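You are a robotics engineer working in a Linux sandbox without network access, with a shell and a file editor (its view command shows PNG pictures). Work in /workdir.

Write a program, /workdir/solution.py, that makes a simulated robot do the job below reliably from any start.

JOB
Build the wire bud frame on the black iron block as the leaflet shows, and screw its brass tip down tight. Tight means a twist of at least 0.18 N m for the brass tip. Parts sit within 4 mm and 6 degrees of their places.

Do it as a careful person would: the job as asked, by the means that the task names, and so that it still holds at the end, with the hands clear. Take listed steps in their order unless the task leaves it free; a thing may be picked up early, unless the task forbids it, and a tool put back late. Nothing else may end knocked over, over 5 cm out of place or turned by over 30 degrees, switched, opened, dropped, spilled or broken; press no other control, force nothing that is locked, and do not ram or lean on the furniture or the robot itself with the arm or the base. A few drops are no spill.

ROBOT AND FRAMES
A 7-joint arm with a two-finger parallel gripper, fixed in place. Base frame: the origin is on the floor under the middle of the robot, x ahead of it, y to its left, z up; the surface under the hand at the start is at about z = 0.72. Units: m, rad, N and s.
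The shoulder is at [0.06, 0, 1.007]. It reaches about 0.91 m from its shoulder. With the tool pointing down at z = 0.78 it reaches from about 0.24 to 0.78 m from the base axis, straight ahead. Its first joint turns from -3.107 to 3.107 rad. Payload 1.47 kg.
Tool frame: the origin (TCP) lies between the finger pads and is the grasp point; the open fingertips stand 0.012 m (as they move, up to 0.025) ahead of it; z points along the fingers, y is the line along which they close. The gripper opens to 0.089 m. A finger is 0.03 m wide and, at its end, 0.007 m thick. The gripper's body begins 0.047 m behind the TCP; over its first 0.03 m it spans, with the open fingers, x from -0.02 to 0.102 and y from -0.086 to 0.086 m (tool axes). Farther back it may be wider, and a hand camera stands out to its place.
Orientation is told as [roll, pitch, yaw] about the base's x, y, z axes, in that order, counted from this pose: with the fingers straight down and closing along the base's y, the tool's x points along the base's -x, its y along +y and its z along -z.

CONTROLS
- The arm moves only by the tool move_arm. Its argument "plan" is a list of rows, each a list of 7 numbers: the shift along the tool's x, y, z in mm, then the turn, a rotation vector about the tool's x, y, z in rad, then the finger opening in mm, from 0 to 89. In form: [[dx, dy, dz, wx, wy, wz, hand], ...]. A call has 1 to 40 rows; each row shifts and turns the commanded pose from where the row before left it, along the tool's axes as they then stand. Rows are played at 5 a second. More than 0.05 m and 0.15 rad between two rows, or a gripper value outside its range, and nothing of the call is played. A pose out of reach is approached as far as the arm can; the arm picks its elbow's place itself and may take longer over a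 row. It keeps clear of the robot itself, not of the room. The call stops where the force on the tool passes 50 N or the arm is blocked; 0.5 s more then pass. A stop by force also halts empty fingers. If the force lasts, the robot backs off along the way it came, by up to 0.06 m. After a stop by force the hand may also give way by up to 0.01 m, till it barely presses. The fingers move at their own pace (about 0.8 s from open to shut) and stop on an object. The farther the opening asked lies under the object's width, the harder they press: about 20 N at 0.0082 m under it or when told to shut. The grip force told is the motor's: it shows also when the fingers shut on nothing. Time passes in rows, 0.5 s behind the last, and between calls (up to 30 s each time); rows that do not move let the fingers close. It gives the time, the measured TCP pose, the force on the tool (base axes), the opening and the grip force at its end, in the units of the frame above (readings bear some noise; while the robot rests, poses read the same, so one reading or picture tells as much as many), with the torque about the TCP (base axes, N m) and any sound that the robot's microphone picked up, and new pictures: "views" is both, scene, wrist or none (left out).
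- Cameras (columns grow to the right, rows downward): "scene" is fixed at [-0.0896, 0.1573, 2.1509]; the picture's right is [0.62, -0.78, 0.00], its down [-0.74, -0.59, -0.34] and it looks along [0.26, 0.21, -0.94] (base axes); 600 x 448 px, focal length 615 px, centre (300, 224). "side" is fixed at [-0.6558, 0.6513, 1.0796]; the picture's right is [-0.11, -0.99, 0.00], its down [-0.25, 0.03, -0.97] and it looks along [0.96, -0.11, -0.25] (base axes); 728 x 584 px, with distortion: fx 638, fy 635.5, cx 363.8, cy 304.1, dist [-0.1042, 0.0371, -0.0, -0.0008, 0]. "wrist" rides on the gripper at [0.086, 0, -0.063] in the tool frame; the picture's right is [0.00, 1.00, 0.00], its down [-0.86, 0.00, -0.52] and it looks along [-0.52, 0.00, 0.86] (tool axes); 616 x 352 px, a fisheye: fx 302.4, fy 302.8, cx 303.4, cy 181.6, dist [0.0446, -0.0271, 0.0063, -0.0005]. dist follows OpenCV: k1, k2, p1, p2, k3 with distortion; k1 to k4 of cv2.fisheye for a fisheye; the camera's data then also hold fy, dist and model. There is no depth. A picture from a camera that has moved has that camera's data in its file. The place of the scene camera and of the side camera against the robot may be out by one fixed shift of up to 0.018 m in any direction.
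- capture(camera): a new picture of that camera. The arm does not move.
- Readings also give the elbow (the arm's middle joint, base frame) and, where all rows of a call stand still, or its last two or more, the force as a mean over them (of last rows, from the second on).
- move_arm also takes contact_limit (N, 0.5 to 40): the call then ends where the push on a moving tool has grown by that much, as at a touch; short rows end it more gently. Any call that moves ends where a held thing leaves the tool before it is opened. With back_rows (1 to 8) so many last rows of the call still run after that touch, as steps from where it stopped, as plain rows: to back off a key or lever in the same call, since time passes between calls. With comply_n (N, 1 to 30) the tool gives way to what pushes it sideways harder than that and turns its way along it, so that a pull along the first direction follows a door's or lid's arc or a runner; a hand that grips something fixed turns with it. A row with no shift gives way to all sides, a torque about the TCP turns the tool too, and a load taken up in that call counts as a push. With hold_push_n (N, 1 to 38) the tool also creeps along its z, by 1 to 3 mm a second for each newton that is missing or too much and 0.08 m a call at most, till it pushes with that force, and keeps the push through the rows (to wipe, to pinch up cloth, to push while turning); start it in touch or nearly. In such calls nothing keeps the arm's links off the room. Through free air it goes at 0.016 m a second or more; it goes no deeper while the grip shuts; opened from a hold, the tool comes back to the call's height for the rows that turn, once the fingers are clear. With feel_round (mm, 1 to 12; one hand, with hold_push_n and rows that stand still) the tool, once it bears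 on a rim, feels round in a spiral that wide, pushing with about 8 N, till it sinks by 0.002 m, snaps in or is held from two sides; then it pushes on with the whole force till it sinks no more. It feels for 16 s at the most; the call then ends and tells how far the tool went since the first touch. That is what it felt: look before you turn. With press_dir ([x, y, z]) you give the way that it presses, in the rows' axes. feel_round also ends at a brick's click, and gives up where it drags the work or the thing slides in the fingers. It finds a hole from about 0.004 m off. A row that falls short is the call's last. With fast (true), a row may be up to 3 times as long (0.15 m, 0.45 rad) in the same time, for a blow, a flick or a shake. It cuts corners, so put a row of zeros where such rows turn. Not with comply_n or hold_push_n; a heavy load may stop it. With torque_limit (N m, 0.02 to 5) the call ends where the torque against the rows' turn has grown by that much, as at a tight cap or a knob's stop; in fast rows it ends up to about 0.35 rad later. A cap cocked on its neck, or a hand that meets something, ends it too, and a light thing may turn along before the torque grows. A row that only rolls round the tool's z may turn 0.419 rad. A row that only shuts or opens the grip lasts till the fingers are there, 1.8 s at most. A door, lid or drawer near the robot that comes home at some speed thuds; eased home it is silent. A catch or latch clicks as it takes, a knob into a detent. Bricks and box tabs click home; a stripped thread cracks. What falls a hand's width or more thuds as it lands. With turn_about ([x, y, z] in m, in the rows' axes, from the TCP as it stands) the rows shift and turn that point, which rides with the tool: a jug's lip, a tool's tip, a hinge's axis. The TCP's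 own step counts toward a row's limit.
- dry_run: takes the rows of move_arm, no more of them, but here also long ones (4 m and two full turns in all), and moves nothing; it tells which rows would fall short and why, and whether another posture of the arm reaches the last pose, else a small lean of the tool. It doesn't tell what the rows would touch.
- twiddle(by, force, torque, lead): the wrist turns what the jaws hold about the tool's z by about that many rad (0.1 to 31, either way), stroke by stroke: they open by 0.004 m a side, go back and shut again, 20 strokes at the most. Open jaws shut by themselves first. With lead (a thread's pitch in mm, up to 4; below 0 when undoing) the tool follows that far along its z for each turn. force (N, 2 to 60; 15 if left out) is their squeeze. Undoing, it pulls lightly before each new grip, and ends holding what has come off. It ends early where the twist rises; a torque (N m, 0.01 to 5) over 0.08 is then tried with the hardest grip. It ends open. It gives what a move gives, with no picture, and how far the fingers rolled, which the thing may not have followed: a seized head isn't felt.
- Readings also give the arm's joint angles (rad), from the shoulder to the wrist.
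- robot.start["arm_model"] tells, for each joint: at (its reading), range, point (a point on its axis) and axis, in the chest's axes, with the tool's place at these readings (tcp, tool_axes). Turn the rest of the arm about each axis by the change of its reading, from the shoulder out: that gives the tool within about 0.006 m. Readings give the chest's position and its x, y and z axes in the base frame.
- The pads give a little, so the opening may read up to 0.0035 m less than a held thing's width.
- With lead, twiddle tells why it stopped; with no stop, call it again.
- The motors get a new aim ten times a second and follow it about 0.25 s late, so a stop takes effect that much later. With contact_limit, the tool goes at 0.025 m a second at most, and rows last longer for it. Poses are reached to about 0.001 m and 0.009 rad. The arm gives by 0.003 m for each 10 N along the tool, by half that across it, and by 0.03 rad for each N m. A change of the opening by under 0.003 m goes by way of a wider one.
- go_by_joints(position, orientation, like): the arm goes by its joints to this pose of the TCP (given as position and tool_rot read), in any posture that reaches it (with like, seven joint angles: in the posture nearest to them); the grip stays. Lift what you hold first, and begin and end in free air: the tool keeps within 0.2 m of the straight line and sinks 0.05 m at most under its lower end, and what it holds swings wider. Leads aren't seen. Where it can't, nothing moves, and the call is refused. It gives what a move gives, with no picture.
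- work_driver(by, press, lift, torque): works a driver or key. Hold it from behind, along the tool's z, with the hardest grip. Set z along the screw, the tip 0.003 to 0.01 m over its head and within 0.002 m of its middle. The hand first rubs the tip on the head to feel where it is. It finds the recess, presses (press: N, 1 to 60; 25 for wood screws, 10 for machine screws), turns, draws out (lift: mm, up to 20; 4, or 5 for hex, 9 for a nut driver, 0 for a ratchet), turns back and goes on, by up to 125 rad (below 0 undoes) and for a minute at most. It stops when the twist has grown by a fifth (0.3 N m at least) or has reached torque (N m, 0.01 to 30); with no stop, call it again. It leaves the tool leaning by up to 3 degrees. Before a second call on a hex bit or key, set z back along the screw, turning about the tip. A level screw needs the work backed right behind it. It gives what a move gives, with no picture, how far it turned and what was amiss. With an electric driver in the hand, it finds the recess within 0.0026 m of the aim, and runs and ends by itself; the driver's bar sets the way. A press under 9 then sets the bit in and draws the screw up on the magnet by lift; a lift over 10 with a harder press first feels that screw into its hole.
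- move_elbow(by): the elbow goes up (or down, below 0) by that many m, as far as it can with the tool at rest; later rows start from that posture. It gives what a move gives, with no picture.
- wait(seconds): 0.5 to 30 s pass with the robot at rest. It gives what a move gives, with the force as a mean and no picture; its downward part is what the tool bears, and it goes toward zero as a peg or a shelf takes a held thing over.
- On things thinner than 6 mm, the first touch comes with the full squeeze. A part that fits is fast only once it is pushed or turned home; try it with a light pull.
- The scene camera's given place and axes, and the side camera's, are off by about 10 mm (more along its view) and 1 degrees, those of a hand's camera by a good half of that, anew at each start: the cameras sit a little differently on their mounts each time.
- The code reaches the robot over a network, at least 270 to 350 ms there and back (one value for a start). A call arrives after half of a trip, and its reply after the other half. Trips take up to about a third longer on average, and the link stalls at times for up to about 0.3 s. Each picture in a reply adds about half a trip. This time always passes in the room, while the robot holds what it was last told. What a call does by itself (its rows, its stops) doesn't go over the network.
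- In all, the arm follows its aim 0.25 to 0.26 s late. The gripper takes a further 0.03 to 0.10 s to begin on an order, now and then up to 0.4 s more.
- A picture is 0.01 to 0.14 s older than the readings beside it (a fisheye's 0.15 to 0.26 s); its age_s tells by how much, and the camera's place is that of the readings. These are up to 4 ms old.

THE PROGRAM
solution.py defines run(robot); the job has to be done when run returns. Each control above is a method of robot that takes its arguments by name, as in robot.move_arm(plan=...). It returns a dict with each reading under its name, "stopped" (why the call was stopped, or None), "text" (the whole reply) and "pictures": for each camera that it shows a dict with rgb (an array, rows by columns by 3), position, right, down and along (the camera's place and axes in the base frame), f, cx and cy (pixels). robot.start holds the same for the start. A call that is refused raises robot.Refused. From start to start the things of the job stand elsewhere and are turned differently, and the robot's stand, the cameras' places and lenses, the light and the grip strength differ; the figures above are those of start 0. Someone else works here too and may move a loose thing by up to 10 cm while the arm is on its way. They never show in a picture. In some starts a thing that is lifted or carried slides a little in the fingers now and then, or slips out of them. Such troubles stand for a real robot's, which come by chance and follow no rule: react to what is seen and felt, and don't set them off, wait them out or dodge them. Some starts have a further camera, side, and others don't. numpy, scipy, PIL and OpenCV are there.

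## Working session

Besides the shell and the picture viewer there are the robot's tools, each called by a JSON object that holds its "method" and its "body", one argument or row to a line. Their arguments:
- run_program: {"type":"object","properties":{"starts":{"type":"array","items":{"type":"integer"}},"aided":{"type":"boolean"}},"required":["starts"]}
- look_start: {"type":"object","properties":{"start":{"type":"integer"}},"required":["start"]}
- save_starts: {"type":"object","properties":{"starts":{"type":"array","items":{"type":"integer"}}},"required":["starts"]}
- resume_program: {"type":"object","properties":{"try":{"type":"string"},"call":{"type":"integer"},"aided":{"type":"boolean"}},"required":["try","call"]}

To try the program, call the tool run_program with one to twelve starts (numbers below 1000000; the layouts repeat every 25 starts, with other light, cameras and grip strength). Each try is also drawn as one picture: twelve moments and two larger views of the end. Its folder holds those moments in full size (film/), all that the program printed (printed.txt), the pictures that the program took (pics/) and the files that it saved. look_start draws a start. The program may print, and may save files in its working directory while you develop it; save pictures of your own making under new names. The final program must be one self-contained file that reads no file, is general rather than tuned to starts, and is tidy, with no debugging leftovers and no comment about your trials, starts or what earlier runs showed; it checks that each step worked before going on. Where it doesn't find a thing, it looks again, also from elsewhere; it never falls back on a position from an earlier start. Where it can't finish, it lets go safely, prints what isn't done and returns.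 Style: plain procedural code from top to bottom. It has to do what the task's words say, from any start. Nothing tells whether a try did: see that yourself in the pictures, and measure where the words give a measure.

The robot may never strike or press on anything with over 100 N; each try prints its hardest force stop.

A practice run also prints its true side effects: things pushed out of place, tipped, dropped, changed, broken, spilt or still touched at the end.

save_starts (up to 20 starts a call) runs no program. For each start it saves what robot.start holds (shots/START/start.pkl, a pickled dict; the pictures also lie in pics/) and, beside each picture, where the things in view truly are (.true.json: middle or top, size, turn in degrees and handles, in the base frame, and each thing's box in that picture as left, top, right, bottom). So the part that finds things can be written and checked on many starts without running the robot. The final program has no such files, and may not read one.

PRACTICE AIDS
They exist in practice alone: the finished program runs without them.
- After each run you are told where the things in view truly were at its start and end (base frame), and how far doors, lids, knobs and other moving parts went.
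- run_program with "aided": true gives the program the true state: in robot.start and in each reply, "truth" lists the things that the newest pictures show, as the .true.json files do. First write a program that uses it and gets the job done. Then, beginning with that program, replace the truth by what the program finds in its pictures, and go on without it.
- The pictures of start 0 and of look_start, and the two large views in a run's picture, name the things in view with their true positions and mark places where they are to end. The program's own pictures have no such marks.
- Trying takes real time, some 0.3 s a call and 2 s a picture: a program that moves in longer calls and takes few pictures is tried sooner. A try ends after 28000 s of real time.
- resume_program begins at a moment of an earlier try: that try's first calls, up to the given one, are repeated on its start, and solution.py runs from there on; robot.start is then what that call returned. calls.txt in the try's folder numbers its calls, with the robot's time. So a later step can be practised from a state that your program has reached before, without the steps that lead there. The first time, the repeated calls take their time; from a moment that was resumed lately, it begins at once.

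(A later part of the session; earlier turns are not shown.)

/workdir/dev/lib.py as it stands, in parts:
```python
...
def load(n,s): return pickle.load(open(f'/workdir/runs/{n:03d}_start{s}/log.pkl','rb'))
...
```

```bash
cd /workdir && cat src_v1/j_grip.py src_v1/k_steps.py; cat dev/dbg.py dev/lib.py dev/mkres.py mk.sh nt.sh
```

```text
# ---------------------------------------------------------------- choosing a grip

def on_table(outward, leftward):
    """The point of the table that lies so far from the block, away from the robot and to the left."""
    yaw = (S.boards[1][1] + S.boards[-1][1]) / 2
    return at_height(S.block + outward * heading(yaw) + leftward * heading(yaw + np.pi / 2), table_height())


def ground(points, margin=0.0, but=None):
    """The height of whatever stands within margin of each point, leaving out one loose part."""
    heights = np.zeros(points.shape[:-1])
    for side, (centre, yaw) in S.boards.items():
        outward, inward = (points - centre) @ heading(yaw), (points - centre) @ heading(yaw - side * np.pi / 2)
        boxes = ([((0, 0), BOARD_HALF, BOARD_HEIGHT)] + [(*rail, RAIL_HEIGHT) for rail in RAILS[side]]
                 + [(holder, HOLDER_HALF, HOLDER_HEIGHT) for holder in HOLDERS])
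        for middle, half, height in boxes:
            beyond = np.maximum(np.abs(outward - middle[0]) - half[0], np.abs(inward - middle[1]) - half[1])
            heights = np.maximum(heights, height * (beyond < margin))
    rounds = [(S.block, radius, height) for radius, height in FRAME_OUTLINE]
    rounds += [(centre, part.radius, centre[2] + part.half - table_height())
               for part, centre in S.loose.values() if part is not but]
    for centre, radius, height in rounds:
        heights = np.maximum(heights, height * (np.linalg.norm((points - centre)[..., :2], axis=-1) < radius + margin))
    return table_height() + heights


def into_leaflet(points, centre):
    """How deep points reach into the space where the leaflet may lean, behind the block and behind centre."""
    origin = on_table(0, 0)
    outward, leftward = on_table(1, 0) - origin, on_table(0, 1) - origin
    foot = max(LEAFLET_NEAREST, (centre - origin) @ outward + 0.03)
    slope = np.minimum(((points - origin) @ outward - foot) * 1.4, 0.27)
    return (slope - (points - origin)[..., 2]).clip(0) * (np.abs((points - origin) @ leftward - 0.05) < 0.26)


def fingertip(opening):
    """How far the fingers' ends stand ahead of the TCP."""
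    return float(np.interp(opening, [0, 26, 50, 65, 77, 89], [24, 25, 23.3, 20.5, 17, 12])) * MM


def finger_points(opening):
    """Points on the fingers' lower parts, in the tool's axes."""
    side, end = opening * MM / 2, fingertip(opening)
    return np.array([(x, way * (side + out), end - back) for x in span(0.015, 0.0075) for way in (-1, 1)
                     for out, back in ((0, 0), (0.007, 0), (0.014, 0.013))])


def hand_points(opening):
    """Points on the knuckles, the body, the camera and the wrist, in the tool's axes."""
    side = opening * MM / 2
    boxes = [(-0.015, 0.015, side + 0.017, 0.015), (-0.015, 0.015, max(0.052, side + 0.042), 0.040),
             (-0.022, 0.022, 0.052, 0.047), (0.060, 0.110, 0.015, 0.065), (0.060, 0.110, 0.015, 0.100)]
    boxes += [(-0.045, 0.045, 0.050, back) for back in (0.09, 0.13, 0.17, 0.21, 0.25, 0.29)]
    return np.array([(x, y, -back) for near, far, half, back in boxes
                     for x in np.linspace(near, far, 3) for y in np.linspace(-half, half, 5)])


def pinched(part):
    """Whether a part is too wide to span, and is taken by its rim."""
    return part is BAND or part is LARGE_HOOP


def open_for(part):
    return min(89.0, part.width + 22.0)


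def can_stand(lean):
    """Whether the hand clears the table when it stands up a part that it holds with this lean."""
    return -0.55 < lean < 1.15


def grip_choices(part, centre, axis):
    """Ways to take a part: the point between the fingers, the tool's axes, and how awkward that is."""
    first = unit(np.cross(UP, axis)) if axis[2] < 0.999 else unit(np.cross(axis, heading(S.boards[1][1])))
    middle = centre + part.grip * axis
    for angle in np.arange(36) * np.pi / 18:
        closing = turn(axis * angle) @ first
        square = np.stack([np.cross(closing, -axis), closing, -axis], 1)
        if pinched(part):
            for side in (-1, 1):
                for outward in (0.0,) if part is BAND else (0.25, 0.5):
                    for lean in span(0.6, 0.2):
                        axes = square @ turn([side * outward, 0, 0]) @ turn([0, lean, 0])
                        awkward = 6 * abs(lean) + outward + side * closing @ heading(bearing(centre))
                        yield middle + side * part.radius * closing, axes, awkward
        else:
            for lean in span(2.2, 0.1):
                off = abs(lean - (0.5 if part is SMALL_HOOP else 0.0))
                yield middle, square @ turn([0, lean, 0]), 5 * off + (off > 0.05) + 8 * (not can_stand(lean))


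def placed(places, axes, tool_points):
    """Where points of the tool come to lie in each of several poses."""
    return places[:, None] + np.einsum("nij,kj->nki", axes, tool_points)


def hindrance(part, centre, places, axes):
    """A cost for each of several poses at a part: near obstacles, at the end of the reach, or with a twisted wrist."""
    tips, hand = (placed(places, axes, points(open_for(part))) for points in (finger_points, hand_points))
    costs = 100 * into_leaflet(hand, centre).max(1)
    for margin, weight in ((0.004, 200), (0.008, 80)):
        costs += weight * (ground(tips, margin, part) - tips[..., 2]).max(1).clip(0, 0.01)
    for margin, weight in ((0.0, 3000), (0.008, 300), (0.02, 50)):
        costs += weight * (ground(hand, margin, part) + margin - hand[..., 2]).max(1).clip(0, 0.02)
    for index, pose in enumerate(zip(places, axes)):
        lean, roll = lean_and_roll(*pose)
        inward = lean @ heading(bearing(centre) + np.pi / 2)
        costs[index] += (3000 * max(0.0, stretch(*pose) - 0.638) + 0.3 * abs(roll) + 5 * max(0.0, abs(roll) - 2.4)
                         + 30 * max(0.0, inward - 0.5) + 0.5 * np.linalg.norm(turn_of(S.pose[1].T @ pose[1])))
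    return costs


def plan_grip(part, centre, axis):
    """The tool pose that takes a part most squarely while the hand keeps clear of everything else."""
    choices = [choice for choice in grip_choices(part, centre, axis) if choice[1][2, 2] < -0.45]
    points, axes, costs = (np.array(column) for column in zip(*choices))
    slant = np.arctan2(axes[:, 2, 0], -axes[:, 2, 2])
    pad = np.zeros_like(points)
    pad[:, 0] = -0.015 * np.clip(slant / 0.8, -1, 1)
    pad[:, 2] = fingertip(part.width)
    places = points - np.einsum("nij,nj->ni", axes, pad)
    places[:, 2] += (0.015 - np.abs(pad[:, 0])) * np.abs(np.sin(slant)) - 0.010
    tips = placed(places, axes, np.vstack([finger_points(part.width), finger_points(open_for(part))]))
    lift = (ground(tips, 0.002, part) + 0.003 - tips[..., 2]).max(1).clip(0)
    places[:, 2] += lift
    costs += 300 * (lift - 0.005).clip(0) + 3000 * (lift - 0.011).clip(0) + hindrance(part, centre, places, axes)
    best = costs.argmin()
    note('plan', part.name, 'cost', costs[best], 'lift', lift[best] * 1000, 'lean', np.linalg.norm(lean_and_roll(places[best], axes[best])[0]), 'roll', lean_and_roll(places[best], axes[best])[1])
    if stretch(places[best], axes[best]) > 0.648:
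        raise Unfinished(f"the {part.name} is out of reach")
    return places[best], axes[best]


# ---------------------------------------------------------------- picking a part up

def refit(pictures, part, centre, axis):
    """Refines the pose of a part on the table; it counts as lying flat if that fits about as well."""
    tilt = min(0.12, 0.003 / part.radius)
    free = fit_part(pictures, part, centre, axis, [0.002] * 3, [tilt] * 3)
    rim = free[1] + (part.radius - 0.002) * spokes(UP[None], 72)[0]
    resting = at_height(free[1], ground(rim, but=part).max() + part.half)
    flat = fit_part(pictures, part, resting, UP, [0.002, 0.002, 0.0003], [0.0] * 3, rounds=8)
    note('refit', part.name, free[0], flat[0], 'tilt', np.degrees(angle_between(free[2], UP)), (free[1] - flat[1]) * 1000)
    return flat if flat[0] > 0.95 * free[0] else free


def find_part(part, places):
    """Looks for a part, first at the given places, then all along the table: its middle, axis and pictures."""
    rise()
    for place in places + [on_table(outward, leftward) for outward, leftward in TABLE_SWEEP]:
        S.tag = 'search'
        picture = look_from(viewpoint(place, 0.38, bearing(place), 0.45, clear_height()))
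        score, centre, axis = spot_part([picture], part, place, 0.33)
        note('search', part.name, score, centre * 1000)
        if score < 0.35:
            continue
        S.tag = 'stereo'
        pictures = [look_from(viewpoint(centre, 0.33, bearing(centre) + yaw, 0.5, clear_height())) for yaw in (1.2, -1.2)]
        score, centre, axis = spot_part(pictures, part, centre, part.radius + 0.05)
        note('stereo', part.name, score, centre * 1000, axis)
        if score > 0.45:
            centre, axis = refit(pictures, part, centre, axis)[1:]
            if not pinched(part):
                S.loose[part.name] = (part, centre)
            return centre, axis, pictures
    raise Unfinished(f"the {part.name} was not found")


def hover(pose, height):
    """Goes to a height over a pose, from above unless the tool is nearly there, and takes a picture."""
    place, axes = pose
    poses = [S.pose]
    turning = np.linalg.norm(turn_of(S.pose[1].T @ holding(np.zeros(3), place + height * UP, axes, 0.64)[1]))
    if np.linalg.norm(level(place - S.pose[0])) > 0.03 or turning > 0.4:
        rise()
        play(arc(S.pose, holding(np.zeros(3), at_height(place, clear_height() + 0.02), axes)))
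        elbow_up()
    play(carry(np.zeros(3), [place + height * UP], axes, limit=0.64), still=3, views="wrist")
    return wrist_picture()


def approach(part, centre, axis, pictures):
    """Comes down over a part, looking on the way: the grip and the part's pose, or None if it has gone."""
    S.opening = open_for(part)
    pose = plan_grip(part, centre, axis)
    for height in (0.13, 0.05, 0.05, 0.05):
        S.tag = 'hover'
        pictures = pictures + [hover(pose, height)]
        _, centre, axis = refit(pictures, part, centre, axis)
        newest = match(pictures[-1:], part, centre[None], axis[None])[0]
        note('hover', part.name, newest, centre * 1000, axis)
        if newest < 0.35:
            return None
        before, pose = pose, plan_grip(part, centre, axis)
        if height < 0.1 and np.linalg.norm(turn_of(before[1].T @ pose[1])) < 0.3:
            break
    else:
        hover(pose, 0.05)
    return pose, centre, axis


def pick(part, places):
    """Finds a part and grips it; gives its middle and its axis in the tool's axes."""
    for _ in range(6):
        centre, axis, pictures = find_part(part, places)
        places = [centre]
        found = approach(part, centre, axis, pictures)
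        if found is None:
            continue
        (place, axes), centre, axis = found
        S.tag = 'reach'
        play(carry(np.zeros(3), [place + 0.035 * UP], axes, limit=0.645))
        play(carry(np.zeros(3), [place], axes, limit=0.648), contact_limit=4.0)
        if np.linalg.norm(reading()[0] - place) < 0.005:
            S.tag = 'shut'
            fingers(max(0.0, part.width - 12), 3, views="wrist")
            note('shut', part.name, gap(), np.array(S.reply['wrist_force']))
            if abs(gap() - part.width) < 3.0:
                return as_held(part, centre, axis)
            fingers(open_for(part))
        note('MISSED', part.name, (reading()[0] - place) * 1000)
    raise Unfinished(f"the {part.name} could not be gripped")


def as_held(part, centre, axis):
    """A part's middle and axis in the tool's axes, as the closing fingers leave them."""
    middle, axis = in_tool(centre), reading()[1].T @ axis
    if pinched(part):
        return middle, axis
    return middle * [1, 0, 1], unit(axis * [1, 0, 1])


def see_held(part, held):
    """Measures in the newest picture how a part sits in the fingers now; None if it is not there."""
    place, axes = reading()
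    if pinched(part):
        shifts, tilts = [0.004, 0.001, 0.004], [0.03, 0.04, 0.0]
    else:
        shifts, tilts = [0.003, 0.0003, 0.003], [0.005, 0.01 if part is TIP else 0.06, 0.0]
    score, centre, axis = fit_part([wrist_picture()], part, place + axes @ held[0], axes @ held[1], shifts, tilts, axes)
    note('held', part.name, score, 'moved', (in_tool(centre) - held[0]) * 1000, np.degrees(np.cross(held[1], axes.T @ axis)))
    return (in_tool(centre), axes.T @ axis) if score > 0.25 else None


def still_held(part):
    return abs(gap() - part.width) < 3.0


def levelled(axis, yaw):
    """Tool axes that hold a part's axis upright, with the fingers closing along yaw."""
    closing = unit(np.array([0.0, 1.0, 0.0]) - axis[1] * axis)
    return turn(UP * yaw) @ np.stack([closing, np.cross(axis, closing), axis])


def bring(held, place, axes):
    """Lifts the held part, carries it over everything and lowers it to a place. True if nothing stopped it."""
    middle, high = held[0], S.block[2] + 0.275
    S.tag = 'carry'
    poses = line(S.pose, holding(middle, where(middle) + 0.03 * UP, S.pose[1], 0.645), 0.01)
    poses += carry(middle, [at_height(where(middle), high)], S.pose[1], poses[-1], 0.64)
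    poses += arc(poses[-1], holding(middle, at_height(place, high), axes))
    poses += carry(middle, [place], axes, poses[-1], 0.64)
    return play(poses, still=3, views="wrist")


def let_go(part):
    """Opens the fingers and draws them up and away."""
    S.tag = 'release'
    fingers(min(89.0, part.width + 12), 3)
    move(S.pose[0] + 0.03 * unit(UP - S.pose[1][:, 2]), step=0.015)
    rise()


# ---------------------------------------------------------------- band and hoops

def seat_of(part):
    return S.block + part.seat * UP


def closing_yaw(place):
    """The direction of the fingers' closing line at a place, if the wrist keeps its present roll."""
    return angle_of(S.pose[1][:, 1]) + bearing(place) - bearing(S.pose[0])


def seated(part):
    """Looks at the frame from two sides and tells whether a part sits in its place."""
    rise()
    seat = seat_of(part)
    S.tag = 'check'
    pictures = [look_from(viewpoint(seat, 0.26, bearing(seat) + yaw, 0.55, clear_height() + 0.02)) for yaw in (0.9, -0.9)]
    tilt = min(0.06, 0.004 / part.radius)
    score, centre, axis = fit_part(pictures, part, seat, UP, [0.002, 0.002, 0.004], [tilt, tilt, 0.0])
    note('seated', part.name, score, (centre - seat) * 1000, np.degrees(angle_between(axis, UP)))
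    return True


def lower_ring(part, held, yaw):
    """Lowers a ring that hangs over the frame onto its prongs. True if it got there."""
    seat = seat_of(part)
    for _ in range(3):
        held = see_held(part, held) or held
        top = S.pose
        S.tag = 'lower'
        play(carry(held[0], [at_height(seat, where(held[0])[2]), seat + 0.07 * UP], levelled(held[1], yaw)), still=1)
        aim(held[0], seat)
        move(S.pose[0] + (seat[2] - 0.001 - where(held[0])[2]) * UP, contact_limit=2.5, views="wrist")
        note('lowered', part.name, (where(held[0]) - seat) * 1000, S.reply['stopped'] is not None, gap())
        if not still_held(part):
            return False
        if where(held[0])[2] < seat[2] + 0.012:
            return True
        play(line(S.pose, top), still=3, views="wrist")
    raise Unfinished(f"the {part.name} does not go down over the ribs")


def set_ring(part, home):
    places = [home]
    for _ in range(4):
        held = pick(part, places)
        places = [where(held[0])]
        if pinched(part):
            yaw = bearing(S.block) + np.pi * (held[0][1] < 0)
        else:
            yaw = closing_yaw(S.block)
        yaw += wrap(S.yaw + np.pi / 8 - yaw, np.pi / 4)
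        if bring(held, S.block + 0.255 * UP, levelled(held[1], yaw)) and lower_ring(part, held, yaw):
            let_go(part)
            if seated(part):
                S.loose.pop(part.name, None)
                return
        note('LOST', part.name, S.reply['text'].splitlines()[-1][:60], S.reply['position'])
    raise Unfinished(f"the {part.name} is not on its prongs")


# ---------------------------------------------------------------- cup and tip

def onto_stud(part, held, yaw, depth):
    """Lowers a part that hangs over the stud until its middle is under the height depth. True if it got there."""
    seat = seat_of(part)
    for attempt, (across, along) in enumerate(STUD_PROBES):
        if attempt % 4 == 0:
            held = see_held(part, held) or held
            play(carry(held[0], [at_height(seat, depth + 0.012)], levelled(held[1], yaw), limit=0.64), still=1)
        S.tag = 'stud'
        target = seat + (across * heading(yaw) + along * heading(yaw + np.pi / 2)) * MM
        aim(held[0], target)
        top = S.pose[0]
        miss = where(held[0]) - seat
        move(top + (seat[2] - 0.004 - where(held[0])[2]) * UP, contact_limit=4.0, views="wrist")
        note('stud', part.name, across, along, miss[:2] * 1000, where(held[0])[2] * 1000, gap())
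        if not still_held(part):
            return False
        if where(held[0])[2] < depth:
            return True
        move(top, still=2, views="wrist")
    raise Unfinished(f"the {part.name} does not go onto the stud")


def set_cup():
    places = [S.loose[CUP.name][1]]
    for _ in range(4):
        held = pick(CUP, places)
        places = [where(held[0])]
        yaw = closing_yaw(S.block)
        if (bring(held, S.block + 0.245 * UP, levelled(held[1], yaw))
                and onto_stud(CUP, held, yaw, seat_of(CUP)[2] + 0.007)):
            let_go(CUP)
            if seated(CUP):
                del S.loose[CUP.name]
                return
        note('LOST', CUP.name, S.reply['text'].splitlines()[-1][:60], S.reply['position'])
    raise Unfinished("the crown cup is not on the rod")


def put_down_tip(held):
    """Puts the tip on a free part of a board: standing if the grip allows, else lying where it can be stood up."""
    standing = can_stand(np.arctan2(held[1][0], -held[1][2]))
    attitude = levelled(held[1], 0.0) if standing else S.pose[1]
    axes = np.array([turn(UP * yaw) @ attitude for yaw in np.arange(24) * np.pi / 12])
    options = []
    for spot in (on_board(*spot) + (TIP.half if standing else TIP.radius) * UP for spot in FREE_SPOTS):
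        for cost, choice in zip(hindrance(TIP, spot, spot - axes @ held[0], axes), axes):
            next_grip = turn(np.cross(UP, choice @ held[1]) * 0.5) @ upright(0.0)
            options.append((cost + 3000 * max(0.0, stretch(spot, next_grip) - 0.63), spot, choice))
    _, spot, axes = min(options, key=lambda option: option[0])
    note('putdown', _, standing, spot * 1000)
    if bring(held, spot + 0.015 * UP, axes):
        S.tag = 'putdown'
        move(S.pose[0] - 0.024 * UP, contact_limit=3.0)
        let_go(TIP)
    return spot


def screw_down():
    """Turns the tip until it is tight. True if it went down the thread's length and the twist was reached."""
    for _ in range(6):
        S.tag = 'screw'
        S.reply = S.robot.twiddle(by=20.0, force=15.0, torque=TWIST, lead=THREAD_PITCH)
        S.pose, S.opening = reading(), gap()
        note('twiddle', S.reply['text'].splitlines()[-3:], S.pose[0] * 1000)
        if "rose to the torque" in S.reply["text"]:
            return True
    return False


def set_tip():
    places = [S.loose[TIP.name][1]]
    for _ in range(7):
        held = pick(TIP, places)
        places = [where(held[0])]
        if angle_between(held[1], -UP) > 0.03 or angle_between(reading()[1] @ held[1], UP) > 0.03:
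            places.insert(0, put_down_tip(held))
            continue
        yaw = bearing(S.block) - np.pi / 2
        if (bring(held, S.block + 0.256 * UP, levelled(held[1], yaw))
                and onto_stud(TIP, held, yaw, seat_of(TIP)[2] + 0.009)):
            screw_down()
            let_go(TIP)
            if seated(TIP):
                return
        note('LOST', TIP.name, S.reply['text'].splitlines()[-1][:60], S.reply['position'])
    raise Unfinished("the brass tip is not screwed down")


def set_rings():
    set_ring(BAND, on_board(1, 0.0, -0.090))
    for part in (CUP, TIP):
        find_part(part, [on_table(0.0, -0.25), on_table(0.0, -0.48)])
    set_ring(LARGE_HOOP, on_board(-1, 0.0, -0.080))
    set_ring(SMALL_HOOP, on_board(1, 0.0, -0.090))

import pickle as _pk
class Rec:
    def __init__(s, robot):
        s.r = robot; s.start = robot.start; s.Refused = robot.Refused; s.log = []; s.notes = []
    def __getattr__(s, n):
        f = getattr(s.r, n)
        def g(**kw):
            r = f(**kw); d = dict(r); d['call'] = (n, kw); d['tag'] = getattr(S, 'tag', None)
            import sys
            fr = sys._getframe(1); st = []
            while fr and fr.f_code.co_name != 'run' and len(st) < 8:
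                st.append(fr.f_code.co_name); fr = fr.f_back
            d['stack'] = st
            d['state'] = {k: _cp.deepcopy(v) for k, v in vars(S).items() if k not in ('robot', 'reply')}
            s.log.append(d); return r
        return g
import copy as _cp
def note(*a):
    S.robot.notes.append(f"[{len(S.robot.log)}|{S.reply['time_s']:.0f}] " + ' '.join(np.array2string(x, precision=2, suppress_small=True) if isinstance(x, np.ndarray) else f'{x:.3f}' if isinstance(x, float) else str(x) for x in a))
_run = run
def run(robot):
    R = Rec(robot)
    try:
        _run(R)
    except Exception:
        import traceback; t = traceback.format_exc(); R.notes.append(t); print(t[-400:])
    _pk.dump(R.log, open('log.pkl', 'wb')); open('notes.txt', 'w').write('\n'.join(R.notes) + '\n')
import sys,time,glob,pickle;sys.path.insert(0,'/workdir/dev')
from d9 import *
for f in sorted(glob.glob('/workdir/src/*.py')):exec(compile(open(f).read(),f,'exec'))
np.set_printoptions(precision=2,suppress=True,linewidth=200)
def load(n,s): return pickle.load(open(f'/workdir/runs/{n:03d}_start{s}/log.pkl','rb'))
def rd(r): S.reply=r; return reading()
def tru(r,name,near=None):
    T=[t for t in (r.get('truth') or []) if t['name']==name]
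    if near is not None:T.sort(key=lambda t:np.linalg.norm(np.array(t['centre'][:2])-near[:2]))
    return T[0] if T else None
def bgr(p): return np.ascontiguousarray(p['rgb'][...,::-1])
def note(*a): pass
def pic(r): S.reply=r; return wrist_picture()
shape_parts()
# usage: mkres.py devfile run:start:logindex ...
import sys,pickle,base64,subprocess,zlib
out=[]
for a in sys.argv[2:]:
    n,s,i=map(int,a.split(':'))
    L=pickle.load(open(f'/workdir/runs/{n:03d}_start{s}/log.pkl','rb'))
    r=L[i]
    st=L[i+1]['state'] if 0<=i<len(L)-1 else r['state']
    st={k:v for k,v in st.items() if k not in('views','pictures')}
    d=pickle.load(open(f'/workdir/shots/{s}/start.pkl','rb')) if s<40 else {}
    out.append((r['position'],r['time_s'],st,{k:d[k] for k in('arm_model','chest position') if k in d}))
    ncalls=len(open(f'/workdir/runs/{n:03d}_start{s}/calls.txt').read().splitlines())
    print(f'{n:03d}_start{s} call',ncalls-len(L)+(i%len(L))+1)
b=base64.b64encode(zlib.compress(pickle.dumps(out))).decode()
open('/workdir/dev/_res.py','w').write(f'''
def restore(robot):
    import pickle,base64,zlib
    o=pickle.loads(zlib.decompress(base64.b64decode("{b}")))
    p,t,st,ex=min(o,key=lambda e:np.linalg.norm(np.array(e[0])-robot.start["position"]))
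    vars(S).update(st)
    for k,v in ex.items(): robot.start.setdefault(k,v)
    S.robot,S.reply=robot,robot.start
    S.pose=reading()
def T(name):
    return next((t for t in S.reply.get('truth') or [] if t['name']==name),None)
def tn(tag,*names):
    S.tag=tag
    note(tag,np.array(S.reply['position'])*1000,'gap',gap(),'F',np.array(S.reply['wrist_force']),S.reply['stopped'],*[(np.round((np.array(T(n)["centre"])-at_height(S.block,0))*1000,1).tolist(),T(n)['tilt']) if T(n) else None for n in names])
''')
subprocess.run(['/workdir/mk.sh','dev/_res.py',sys.argv[1]])
#!/bin/bash
cd /workdir; cat src/[a-y]_*.py "$@" dev/dbg.py > solution.py; python3 -m py_compile solution.py
#!/bin/bash
cat /workdir/runs/$1/notes.txt | sed 's/array//g; s/  */ /g; s/stopped in row [0-9]*: the force on the tool changed.*got/TOUCH/; s/ None / /' | cut -c1-${2:-220}
```

```bash
cd /workdir && cat dev/r3.py dev/r1.py dev/x7.py dev/d9.py; python3 tab.py | cut -c1-200
```

```text
exec(open('dev/lib.py').read())
def note(*a): print(*a,end=' ')
GT=pickle.load(open('dev/ribgt.pkl','rb'))
def setup(L,i):
    vars(S).update(L[i]['state'])
    ps=[pic(r) for r in L[:12] if r.get('pictures') and r['tag'] is None]
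    sc,S.leaflet=spot_leaflet(ps);lay_out()
    seen={}
    T=[t for t in L[i]['truth']+L[i-1]['truth']+L[i-2]['truth'] if t['name']=='wire rib' and t['tilt']<7]
    for st in S.slots+S.holders: st.filled=any(np.linalg.norm(np.array(t['centre'][:2])-standing(st)[0][:2])<.015 for t in T)
    return sc
if __name__=='__main__':
  for (s,i),(c,R) in list(GT.items())[int(sys.argv[1])::2]:
    L=load(18,s);sc=setup(L,i-1);t=[tru(r,'leaflet') for r in L[:12] if tru(r,'leaflet')][0];y=np.radians(t['yaw']+90)
    print(s,i,'leaf %.2f'%sc,((S.leaflet[0]-np.array(t['centre'])+.0965*heading(y))@turn(UP*y))[:2]*1000,round(np.degrees(wrap(S.leaflet[1]-y))),end=' ')
    ps=[pic(L[j]) for j in range(i-3,i)];t0=time.time()
    sc,pose=spot_rib(ps,S.drop,0.3)
    c=c+R@np.array([-.00095,0,-.007])
    print('-> %.2f true %.2f'%(sc,fit_part(ps,RIB,(c,R),[.001]*3,[.01]*3,rounds=4)[0]),(pose[0]-c)*1000,round(np.degrees(np.linalg.norm(turn_of(R.T@pose[1]))),1),'%.0fs'%(time.time()-t0))
exec(open('dev/lib.py').read())
import warnings;warnings.simplefilter('ignore')
OUT=np.array([(15,24),(29,49),(40.5,74),(42,86),(41.5,96),(38,112),(31.5,128),(25,140),(13,156),(2,169),(-11,185),(-19,196),(-25,207),(-28,216),(-28.5,234)])
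INN=np.array([(-14.5,24),(5,64),(14,94),(8,124),(-5,154),(-21,186),(-29.5,215)])
def samp(lines,step):
    P=[];T=[]
    for l in lines:
        for a,b in zip(l,l[1:]):
            n=max(1,int(round(np.linalg.norm(b-a)/step)))
            for k in range(n):P.append(a+(b-a)*(k+.5)/n);T.append(unit(b-a))
    f=lambda A:np.insert(np.array(A),1,0,axis=1)
    return f(P)*MM,f(T)
P,T=samp([OUT,INN,np.array([(41,75),(54,75)]),np.array([(25,140.5),(37.5,140.5)]),np.array([(-12,186),(1,186)])],7)
MID=np.array([0.01275,0,0.117]);P=P-MID
def rmatch(p,c,R,w=1.0):
    pts=c[:,None]+np.einsum('nij,kj->nki',R,P);tan=np.einsum('nij,kj->nki',R,T)
    ac=unit(np.cross(tan,pts-camera(p)[0]));cl=(0.0018+1.2*pixel_size(p,c))*w
    l,m,r=(sample(p,pts+ac*o,'tone') for o in(-cl,0,cl))
    con=np.minimum(np.linalg.norm(m-l,axis=-1),np.linalg.norm(m-r,axis=-1))
    return np.where(np.isnan(con),.2,np.tanh(con/2.0)).mean(1)
def fit(ps,c,R,sp,rounds=14,n0=1500):
    rnd=np.random.default_rng(0)
    def poses(t):
        s=np.clip(t,-3,3)*sp;return c+s[:,:3],Rotation.from_rotvec(s[:,3:]).as_matrix()@R
    mean,sc,best=np.zeros(6),np.eye(6),np.zeros((1,6))
    for n in [n0]+[200]*rounds:
        t=np.vstack([best,rnd.multivariate_normal(mean,sc,n)]);s=np.mean([rmatch(p,*poses(t)) for p in ps],0)
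        ld=t[np.argsort(-s)[:20]];w=np.linspace(2,.1,20)/21;sc=.25*sc+.75*np.cov(ld.T,aweights=w);mean,best=w@ld,ld[:1]
    cc,RR=poses(best);return s.max(),cc[0],RR[0]
rr,zz=np.meshgrid(np.arange(-40,65,.25)*MM,np.arange(245,-5,-.25)*MM)
A=[];GT={}
for s,i in((1,20),(1,31),(3,38),(4,46),(4,77),(5,19),(5,40),(9,49),(9,82),(11,70),(10,45),(7,55),(7,66)):
    L=load(18,s);vars(S).update(L[i]['state']);ps=[pic(L[j]) for j in range(i,i+3)]
    t=[t for t in L[i-1]['truth'] if t['name']=='wire rib' and t['tilt']>7 and np.linalg.norm(np.array(t['centre'][:2])-S.drop[:2])<.28][0]
    c=np.array(t['centre']);cand=[]
    Rs=Rotation.random(60000,random_state=1).as_matrix()
    Rs=Rs[np.abs(np.degrees(np.arccos(Rs[:,2,2]))-t['tilt'])<2]
    Rs=np.concatenate([Rotation.from_rotvec(np.arange(120)[:,None]*np.pi/60*UP).as_matrix()@turn([0,np.radians(t['tilt']),0])@turn(UP*a) for a in np.arange(24)*np.pi/12])
    sc=np.mean([rmatch(p,np.tile(c,(len(Rs),1)),Rs) for p in ps],0)
    best=max((fit(ps,c,Rs[k],np.array([.001]*3+[.03,.03,.03]),10,400) for k in np.argsort(-sc)[:4]),key=lambda f:f[0])
    best=fit(ps,best[1],best[2],np.array([.001]*3+[.03,.03,.01]))
    print(s,i,round(best[0],2),(best[1]-c)*1000,t['tilt'],np.degrees(np.arccos(best[2][2,2])).round(1),best[2][:,1])
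    GT[s,i]=best[1:]
    if t['tilt']>80:
        for p in ps:A.append(sample(p,best[1]+((rr-MID[0])[...,None]*best[2][:,0]+(zz-MID[2])[...,None]*best[2][:,2])))
pickle.dump(GT,open('dev/ribgt.pkl','wb'))
med=np.nanmean(np.array(A),0)
im=np.ascontiguousarray(np.clip(np.nan_to_num(med)*2,0,255).astype(np.uint8)[...,::-1]);im2=im.copy()
for z in range(0,245,10):cv2.putText(im,str(z),(0,int((245-z)*4)),0,.4,(0,255,255));cv2.line(im,(25,int((245-z)*4)),(35,int((245-z)*4)),(0,255,255))
for x in range(-30,65,10):cv2.putText(im,str(x),(int((x+40)*4),12),0,.4,(0,255,255));cv2.line(im,(int((x+40)*4),0),(int((x+40)*4),20),(0,255,255))
for q in (P+MID)*1000:cv2.circle(im2,(int((q[0]+40)*4),int((245-q[2])*4)),2,(0,0,255),-1)
sheet([im,im2],2,'v/a.png')
def run(robot):
    S.robot, S.reply, S.opening, S.mount, S.loose = robot, robot.start, 89.0, np.zeros(6), {}
    S.pose = reading()
    survey()
    rng = np.random.default_rng(int(abs(S.block[0]) * 1e6))
    ways = sorted(S.yaw + np.arange(8) * np.pi / 4, key=lambda way: wrap(way - bearing(S.block)))
    for side, way in ((1, ways[4]), (-1, ways[3])):
        first = int(rng.integers(0, 3))
        for k in range(first, first + 2):
            source, yaw = on_board(side, *HOLDERS[k]), S.boards[side][1]
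            if k == first and first:
                for j in range(first):
                    set_rib(on_board(side, *HOLDERS[j]), yaw, (ways[4:] if side > 0 else ways[3::-1])[j])
            if k > first:
                break
            for attempt in range(3):
                if not stands_upright(source, yaw) or not grip_rib(source, upright(yaw)):
                    break
                foot = in_tool(source) * [1, 0, 1]
                high = S.block[2] + RIB_HEIGHT + 0.011
                poses = line(S.pose, (S.pose[0] + 0.024 * UP, S.pose[1]), 0.008)
                poses += carry(foot, [at_height(where(foot), high)], S.pose[1], poses[-1])
                poses += arc(poses[-1], holding(foot, at_height(S.block + 0.068 * heading(way), high), upright(way)))
                n = int(rng.integers(5, 14))
                play(poses[:n])
                S.tag = 'drop'
                drop = where(foot)
                fingers(20.0, 6)
                rise()
                T = [t for t in S.reply.get('truth') or [] if t['name'] == 'wire rib']
                S.tag = 'wide'
                S.drop = drop
                target = at_height(drop, table_height() + 0.04)
                for turned in (1.3, 0.0, -1.3):
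                    look_from(viewpoint(target, 0.44, bearing(target) + turned, 0.4, clear_height()))
                T = [t for t in S.reply['truth'] if t['name'] == 'wire rib' and t['tilt'] > 7 and np.linalg.norm(np.array(t['centre'][:2]) - drop[:2]) < 0.28]
                note('drop', side, k, n, drop * 1000, [(t['centre'], t['tilt'], t['yaw']) for t in T])
                if T:
                    S.tag = 'close'
                    c = np.array(T[0]['centre'])
                    for turned in (-1.2, 0.0, 1.2):
                        look_from(viewpoint(c, 0.30, bearing(c) + turned, 0.45, clear_height()))
                    break
import sys;sys.path.insert(0,'/workdir/dev')
import pickle,numpy as np,cv2
S9=[0,1,2,3,5,6,7,8,9,12,13,14]
def L9(s): return pickle.load(open(f'/workdir/runs/009_start{s}/log.pkl','rb'))
def sheet(ims,cols,out,scale=1):
    ims=[cv2.resize(np.ascontiguousarray(i),None,fx=scale,fy=scale,interpolation=cv2.INTER_CUBIC if scale>1 else cv2.INTER_AREA) if scale!=1 else i for i in ims]
    while len(ims)%cols:ims.append(np.zeros_like(ims[0]))
    cv2.imwrite(out,np.vstack([np.hstack(ims[i:i+cols]) for i in range(0,len(ims),cols)]))
 0 a45 nr8 side blk r0.55 (0.52,0.20) y-3 | band -0.032,0.377 r0.75 | LH -0.030,-0.366 r0.51 | cup 0.005,-0.532 r0.62 z0.731 t0 | tip -0.146,-0.328 r0.39 z0.742 t24
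 1 a45 nr8 side blk r0.53 (0.52,-0.05) y-9 | band 0.008,0.402 r0.64 | LH 0.001,-0.392 r0.68 | cup 0.001,-0.382 r0.68 z0.74 t0 | tip 0.204,-0.203 r0.77 z0.738 t0
 2 a0 nr8 side blk r0.60 (0.60,-0.03) y7 | band -0.028,0.374 r0.67 | LH -0.029,-0.372 r0.70 | cup -0.137,-0.571 r0.76 z0.731 t0 | tip -0.080,-0.500 r0.74 z0.742 t24
 3 a45 nr8 side blk r0.51 (0.49,0.15) y-3 | band 0.056,0.387 r0.77 | LH 0.039,-0.370 r0.57 | cup 0.150,-0.146 r0.64 z0.738 t13 | tip 0.117,-0.541 r0.72 z0.738 t0
 4 a-0 nr8 side blk r0.53 (0.53,0.02) y0 | band -0.026,0.392 r0.65 | LH -0.027,-0.372 r0.62 | cup -0.014,-0.548 r0.74 z0.731 t0 | tip -0.134,-0.553 r0.67 z0.738 t0
 5 a0 nr8 side blk r0.57 (0.57,0.02) y-1 | band 0.029,0.378 r0.72 | LH 0.044,-0.381 r0.71 | cup 0.137,-0.141 r0.72 z0.74 t0 | tip -0.042,-0.157 r0.55 z0.747 t0
 6 a45 nr8 side blk r0.61 (0.61,-0.04) y13 | band -0.032,0.385 r0.67 | LH -0.034,-0.397 r0.72 | cup -0.137,-0.061 r0.48 z0.731 t0 | tip 0.091,-0.211 r0.74 z0.733 t89
 7 a0 nr8 side blk r0.60 (0.60,-0.03) y-6 | band -0.027,0.381 r0.67 | LH -0.027,-0.379 r0.70 | cup -0.057,-0.557 r0.80 z0.731 t0 | tip -0.065,-0.482 r0.74 z0.747 t0
 8 a45 nr8 side blk r0.63 (0.63,-0.08) y-2 | band -0.049,0.375 r0.65 | LH -0.042,-0.387 r0.75 | cup -0.138,-0.107 r0.53 z0.736 t12 | tip -0.088,-0.542 r0.82 z0.738 t0
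 9 a45 nr8 side blk r0.58 (0.57,0.10) y7 | band -0.001,0.404 r0.76 | LH 0.016,-0.368 r0.64 | cup -0.106,-0.284 r0.50 z0.735 t13 | tip -0.112,-0.359 r0.53 z0.738 t0
10 a-0 nr8 side blk r0.51 (0.51,0.02) y-16 | band 0.013,0.386 r0.66 | LH 0.007,-0.402 r0.65 | cup -0.002,-0.528 r0.72 z0.736 t13 | tip -0.067,-0.198 r0.48 z0.747 t0
11 a45 nr8 side blk r0.54 (0.53,0.06) y7 | band 0.004,0.383 r0.70 | LH 0.004,-0.377 r0.62 | cup -0.057,-0.518 r0.66 z0.731 t0 | tip 0.139,-0.235 r0.70 z0.738 t0
12 a45 nr8 side blk r0.59 (0.57,-0.15) y-8 | band -0.039,0.414 r0.59 | LH -0.037,-0.366 r0.75 | cup -0.160,-0.161 r0.52 z0.735 t13 | tip -0.070,-0.544 r0.86 z0.738 t0
13 a0 nr8 side blk r0.64 (0.64,-0.01) y0 | band -0.040,0.414 r0.72 | LH -0.019,-0.355 r0.72 | cup 0.074,-0.209 r0.74 z0.74 t0 | tip -0.134,-0.347 r0.61 z0.738 t0
14 a-0 nr8 side blk r0.48 (0.47,-0.09) y-17 | band -0.005,0.395 r0.56 | LH -0.005,-0.373 r0.66 | cup -0.068,-0.543 r0.75 z0.731 t0 | tip 0.073,-0.578 r0.86 z0.738 t0
15 a-45 nr8 side blk r0.59 (0.59,0.02) y3 | band -0.015,0.391 r0.70 | LH 0.007,-0.362 r0.69 | cup 0.082,-0.170 r0.69 z0.74 t0 | tip -0.017,-0.542 r0.77 z0.738 t0
16 a45 nr8 side blk r0.62 (0.62,0.02) y3 | band -0.029,0.383 r0.71 | LH -0.037,-0.393 r0.69 | cup 0.078,-0.175 r0.71 z0.737 t15 | tip -0.058,-0.585 r0.80 z0.738 t0
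17 a0 nr8 side blk r0.53 (0.53,0.03) y-3 | band -0.027,0.379 r0.65 | LH -0.009,-0.394 r0.64 | cup -0.082,-0.519 r0.67 z0.736 t14 | tip 0.081,-0.216 r0.64 z0.747 t0
18 a45 nr8 side blk r0.56 (0.54,0.15) y-6 | band -0.006,0.409 r0.78 | LH -0.008,-0.366 r0.58 | cup 0.021,-0.523 r0.68 z0.731 t0 | tip -0.141,-0.287 r0.43 z0.738 t0
19 a0 nr8 side blk r0.61 (0.61,0.06) y-7 | band -0.053,0.405 r0.72 | LH -0.037,-0.373 r0.65 | cup 0.074,-0.140 r0.68 z0.737 t16 | tip -0.166,-0.305 r0.50 z0.738 t0
20 a45 nr8 side blk r0.55 (0.55,-0.00) y5 | band -0.028,0.414 r0.66 | LH -0.014,-0.365 r0.65 | cup 0.016,-0.541 r0.79 z0.731 t0 | tip -0.107,-0.518 r0.68 z0.738 t0
21 a0 nr8 side blk r0.51 (0.50,-0.07) y0 | band -0.033,0.370 r0.56 | LH -0.033,-0.398 r0.66 | cup -0.137,-0.118 r0.41 z0.736 t12 | tip -0.167,-0.395 r0.57 z0.738 t0
22 a-0 nr8 side blk r0.54 (0.51,0.16) y-2 | band -0.037,0.389 r0.73 | LH -0.055,-0.370 r0.50 | cup -0.079,-0.545 r0.58 z0.731 t0 | tip 0.039,-0.177 r0.55 z0.747 t0
23 a45 nr8 side blk r0.53 (0.52,0.12) y-3 | band -0.035,0.390 r0.70 | LH -0.030,-0.388 r0.56 | cup 0.086,-0.268 r0.62 z0.737 t14 | tip -0.151,-0.447 r0.49 z0.738 t0
24 a0 nr8 side blk r0.61 (0.61,-0.09) y0 | band -0.058,0.395 r0.63 | LH -0.051,-0.398 r0.74 | cup 0.054,-0.137 r0.70 z0.738 t16 | tip -0.125,-0.266 r0.60 z0.747 t0
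25 a45 nr8 side blk r0.55 (0.52,0.20) y-3 | band -0.032,0.377 r0.75 | LH -0.030,-0.366 r0.51 | cup 0.005,-0.532 r0.62 z0.731 t0 | tip -0.146,-0.328 r0.39 z0.742 t24
26 a45 nr8 side blk r0.53 (0.52,-0.05) y-9 | band 0.008,0.402 r0.64 | LH 0.001,-0.392 r0.68 | cup 0.001,-0.382 r0.68 z0.74 t0 | tip 0.204,-0.203 r0.77 z0.738 t0
27 a0 nr8 side blk r0.60 (0.60,-0.03) y7 | band -0.028,0.374 r0.67 | LH -0.029,-0.372 r0.70 | cup -0.137,-0.571 r0.76 z0.731 t0 | tip -0.080,-0.500 r0.74 z0.742 t24
28 a45 nr8 side blk r0.51 (0.49,0.15) y-3 | band 0.056,0.387 r0.77 | LH 0.039,-0.370 r0.57 | cup 0.150,-0.146 r0.64 z0.738 t13 | tip 0.117,-0.541 r0.72 z0.738 t0
29 a-0 nr8 side blk r0.53 (0.53,0.02) y0 | band -0.026,0.392 r0.65 | LH -0.027,-0.372 r0.62 | cup -0.014,-0.548 r0.74 z0.731 t0 | tip -0.134,-0.553 r0.67 z0.738 t0
30 a0 nr8 side blk r0.57 (0.57,0.02) y-1 | band 0.029,0.378 r0.72 | LH 0.044,-0.381 r0.71 | cup 0.137,-0.141 r0.72 z0.74 t0 | tip -0.042,-0.157 r0.55 z0.747 t0
31 a45 nr8 side blk r0.61 (0.61,-0.04) y13 | band -0.032,0.385 r0.67 | LH -0.034,-0.397 r0.72 | cup -0.137,-0.061 r0.48 z0.731 t0 | tip 0.091,-0.211 r0.74 z0.733 t89
32 a0 nr8 side blk r0.60 (0.60,-0.03) y-6 | band -0.027,0.381 r0.67 | LH -0.027,-0.379 r0.70 | cup -0.057,-0.557 r0.80 z0.731 t0 | tip -0.065,-0.482 r0.74 z0.747 t0
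33 a45 nr8 side blk r0.63 (0.63,-0.08) y-3 | band -0.049,0.374 r0.65 | LH -0.042,-0.387 r0.75 | cup -0.138,-0.107 r0.53 z0.736 t12 | tip -0.088,-0.542 r0.82 z0.738 t0
34 a45 nr8 side blk r0.58 (0.57,0.10) y7 | band -0.001,0.404 r0.76 | LH 0.016,-0.368 r0.64 | cup -0.106,-0.284 r0.50 z0.735 t13 | tip -0.112,-0.359 r0.53 z0.738 t0
35 a-0 nr8 side blk r0.51 (0.51,0.02) y-16 | band 0.013,0.386 r0.66 | LH 0.007,-0.402 r0.65 | cup -0.002,-0.528 r0.72 z0.736 t13 | tip -0.067,-0.198 r0.48 z0.747 t0
36 a45 nr8 side blk r0.54 (0.53,0.06) y7 | band 0.004,0.383 r0.70 | LH 0.004,-0.377 r0.62 | cup -0.057,-0.518 r0.66 z0.731 t0 | tip 0.139,-0.235 r0.70 z0.738 t0
37 a45 nr8 side blk r0.59 (0.57,-0.15) y-8 | band -0.039,0.414 r0.59 | LH -0.037,-0.366 r0.75 | cup -0.160,-0.161 r0.52 z0.735 t13 | tip -0.070,-0.544 r0.86 z0.738 t0
38 a0 nr8 side blk r0.64 (0.64,-0.01) y0 | band -0.040,0.414 r0.72 | LH -0.019,-0.355 r0.72 | cup 0.074,-0.209 r0.74 z0.74 t0 | tip -0.134,-0.347 r0.61 z0.738 t0
39 a-0 nr8 side blk r0.48 (0.47,-0.09) y-17 | band -0.005,0.395 r0.56 | LH -0.005,-0.373 r0.66 | cup -0.068,-0.543 r0.75 z0.731 t0 | tip 0.073,-0.578 r0.86 z0.738 t0
```

View /workdir/start0/pics/000_scene.png

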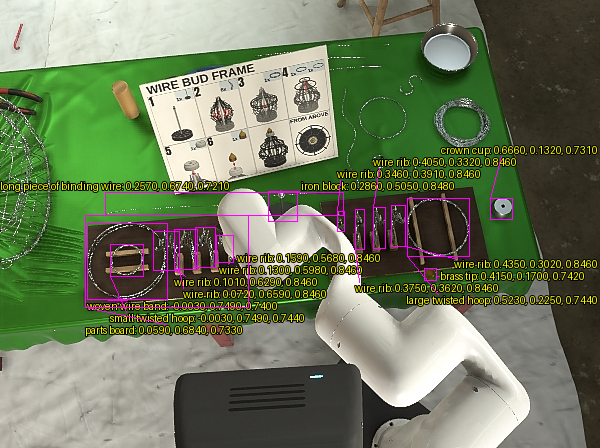

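View /workdir/start0/pics/000_side.png

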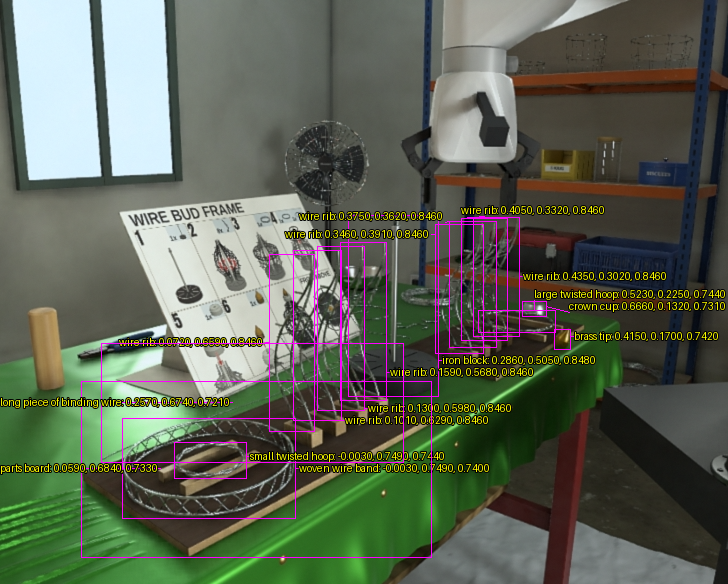

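```bash
cd /workdir && python3 - <<'E'
import pickle
d=pickle.load(open('shots/0/start.pkl','rb'))
import numpy as np
np.set_printoptions(precision=3,suppress=True)
for k,v in d['arm_model'].items(): print(k,np.array(v).tolist() if k in('range','at') else '')
E
for s in 1 12; do ./nt.sh 017_start$s 170 | grep -v "probe\|prong\| look " | cut -c1-170 | head -60; done 2>/dev/null | head -70; ls runs | tr '\n' ' '; cat runs/01[2-8]*/notes.txt | grep " look " | awk '{print $NF}' | sort -n | awk '{a[NR]=$1} END{for(i=1;i<=25;i++)printf "%s ",a[i]; print "n",NR, a[int(NR/10)],a[int(NR/2)]}'
```

```text
at [1.36904, -0.11275, 0.03787, 2.03436, 0.00454, 1.21999, -1.73625]
range [[-3.05433, 3.05433], [-2.02458, 2.05949], [-3.05433, 3.05433], [-0.05236, 3.15905], [-3.05433, 3.05433], [-1.65806, 3.10669], [-3.05433, 3.05433]]
point 
axis 
slides 
tcp 
tool_axes 
[11|38] mount 56 0.154 [ -1.11 -0.88 -5.87 -6.26 -11.69 -11.41] [571.92 297.46 749.78] -8.406
[11|38] board 1 [315.45 498.47 728.78] 44.438 105
[11|38] board -1 [748.89 70.21 728.78] 44.966 194
[116|282] search woven band 0.795 [252.92 561.99 738.8 ]
[118|293] stereo woven band 0.713 [252.67 562.05 739.35] [-0. -0. 1.]
[118|293] refit woven band 0.713 0.705 tilt 0.274 [-0.14 -0.07 -0.46]
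[118|293] plan woven band cost -0.571 lift 0.000 lean 0.000 roll -1.093
[120|304] refit woven band 0.740 0.736 tilt 0.133 [-0.16 0.11 -0.4 ]
[120|304] hover woven band 0.7997849 [252.86 562.18 739.88] [0. 0. 1.]
[120|304] plan woven band cost -0.590 lift 0.000 lean 0.000 roll -1.093
[121|309] refit woven band 0.737 0.734 tilt 0.067 [-0. 0.06 -0.27]
[121|309] hover woven band 0.74656284 [252.38 562.2 739.9 ] [0. 0. 1.]
[121|309] plan woven band cost -0.590 lift 0.000 lean 0.000 roll -1.094
[124|318] shut woven band 3.900 [-0.1 -1. -0.2]
[125|324] held woven band 0.540 moved [-1.48 1.97 3.27] [ 0.32 -1.35 0. ]
[130|334] lowered woven band [-1.72 -0.25 -0.93] False 3.900
[135|348] seated woven band 0.512 [-2.38 -1.13 -0.63] 1.621
[136|352] search crown cup 0.725 [431.32 413.94 733.93]
[138|363] stereo crown cup 0.000 [431.32 413.94 733.93] [0. 0. 1.]
[139|367] search crown cup 0.574 [ 662.19 -139.52 725.49]
[141|377] stereo crown cup 0.180 [ 672.56 -162.15 718.07] [-0.1 0.02 1. ]
[142|383] search crown cup 0.534 [724.91 3.65 732.33]
[144|393] stereo crown cup 0.433 [739.93 -21.92 733.13] [0.24 0.16 0.96]
[145|398] search crown cup 0.529 [629.83 -4.94 735.63]
[147|408] stereo crown cup 0.659 [574.23 70.61 735.53] [-0.15 -0.09 0.98]
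[147|408] refit crown cup 0.669 0.544 tilt 10.498 [-0.87 3.26 -5.77]
[148|416] search brass tip 0.937 [ 906.35 -131.32 743.89]
[150|426] stereo brass tip 0.943 [ 905.82 -135.9 740.2 ] [-0.07 0.02 1. ]
[150|426] refit brass tip 0.943 0.923 tilt 4.233 [-1.65 0.57 1.99]
[151|434] search large hoop 0.919 [804.61 13.1 740.85]
[153|444] stereo large hoop 0.882 [805.86 13.25 743.04] [0.01 0.01 1. ]
[153|444] refit large hoop 0.882 0.878 tilt 0.738 [ 0.06 -0.03 -0.2 ]
[153|444] plan large hoop cost -0.185 lift 4.358 lean 0.250 roll -0.924
[155|450] refit large hoop 0.885 0.880 tilt 0.637 [ 0.07 0.02 -0.14]
[155|450] hover large hoop 0.88540196 [805.71 13.33 743.24] [0. 0. 1.]
[155|450] plan large hoop cost -0.307 lift 4.342 lean 0.250 roll -0.924
[156|454] refit large hoop 0.868 0.864 tilt 0.761 [ 0.11 -0.13 -0.09]
[156|454] hover large hoop 0.8149739 [805.66 13.43 743.24] [0. 0. 1.]
[156|454] plan large hoop cost -0.307 lift 4.343 lean 0.250 roll -0.924
[159|462] shut large hoop 7.000 [ 0.8 -0.5 0.9]
[160|468] held large hoop 0.777 moved [-1.13 0.25 4.14] [-0.45 -1.33 0.34]
[163|475] lowered large hoop [ 1.44 1.3 -1.92] False 7.000
[168|489] seated large hoop 0.696 [-1.92 -0.45 -0.74] 1.411
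[169|494] search small hoop 0.819 [252.41 562.83 742.24]
[171|503] stereo small hoop 0.845 [252.88 562.31 743.84] [ 0.02 -0.01 1. ]
[171|503] refit small hoop 0.845 0.842 tilt 1.325 [0.34 0.05 0.53]
[171|503] plan small hoop cost 0.747 lift 0.000 lean 0.500 roll -0.465
[173|510] refit small hoop 0.856 0.850 tilt 1.295 [ 0.2 -0.09 0.38]
[173|510] hover small hoop 0.87125903 [252.8 562.33 743.29] [0. 0. 1.]
[173|510] plan small hoop cost 0.206 lift 5.107 lean 0.500 roll -0.290
[174|514] refit small hoop 0.860 0.857 tilt 1.696 [ 0.21 -0.04 0.2 ]
[174|514] hover small hoop 0.8765956 [252.95 562.22 743.25] [0. 0. 1.]
[174|514] plan small hoop cost 0.130 lift 5.142 lean 0.500 roll -0.290
[177|522] shut small hoop 76.500 [0.6 0. 1. ]
[178|527] held small hoop 0.706 moved [-0.28 0.72 2.47] [ 0.01 -8.38 0.01]
[184|538] lowered small hoop [-0.13 -0.84 0.09] True 76.600
[189|550] seated small hoop 0.704 [-0.84 -1.24 0.4 ] 0.548
[190|553] search crown cup 0.842 [570.97 69.72 730.32]
[192|563] stereo crown cup 0.807 [573.4 70.52 735.22] [-0.13 -0.17 0.98]
[192|563] refit crown cup 0.807 0.724 tilt 12.427 [1.68 1.51 3.66]
003_start4 004_start4 005_start4 006_start4 007_start4 008_start4 009_start0 009_start1 009_start12 009_start13 009_start14 009_start2 009_start3 009_start5 009_start6 009_start7 009_start8 009_start9 010_start1 010_start13 010_start21 010_start3 011_start0 011_start13 011_start14 011_start15 011_start2 011_start21 011_start8 011_start9 012_start1 012_start10 012_start11 012_start12 012_start13 012_start14 012_start15 012_start2 012_start3 012_start5 012_start6 012_start7 013_start1 014_start1 015_start1 016_start1 017_start0 017_start12 017_start13 017_start14 017_start18 017_start2 017_start6 017_start8 018_start1 018_start10 018_start11 018_start3 018_start4 018_start5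 018_start7 018_start9 0) 0.043 0.073 0.536 0.899 0.914 0.929 0.929 0.933 0.946 0.954 0.969 0.977 0.979 0.984 0.987 0.993 0.995 0.995 1.001 1.001 1.005 1.010 1.010 1.010 n 269 1.011 1.087
```

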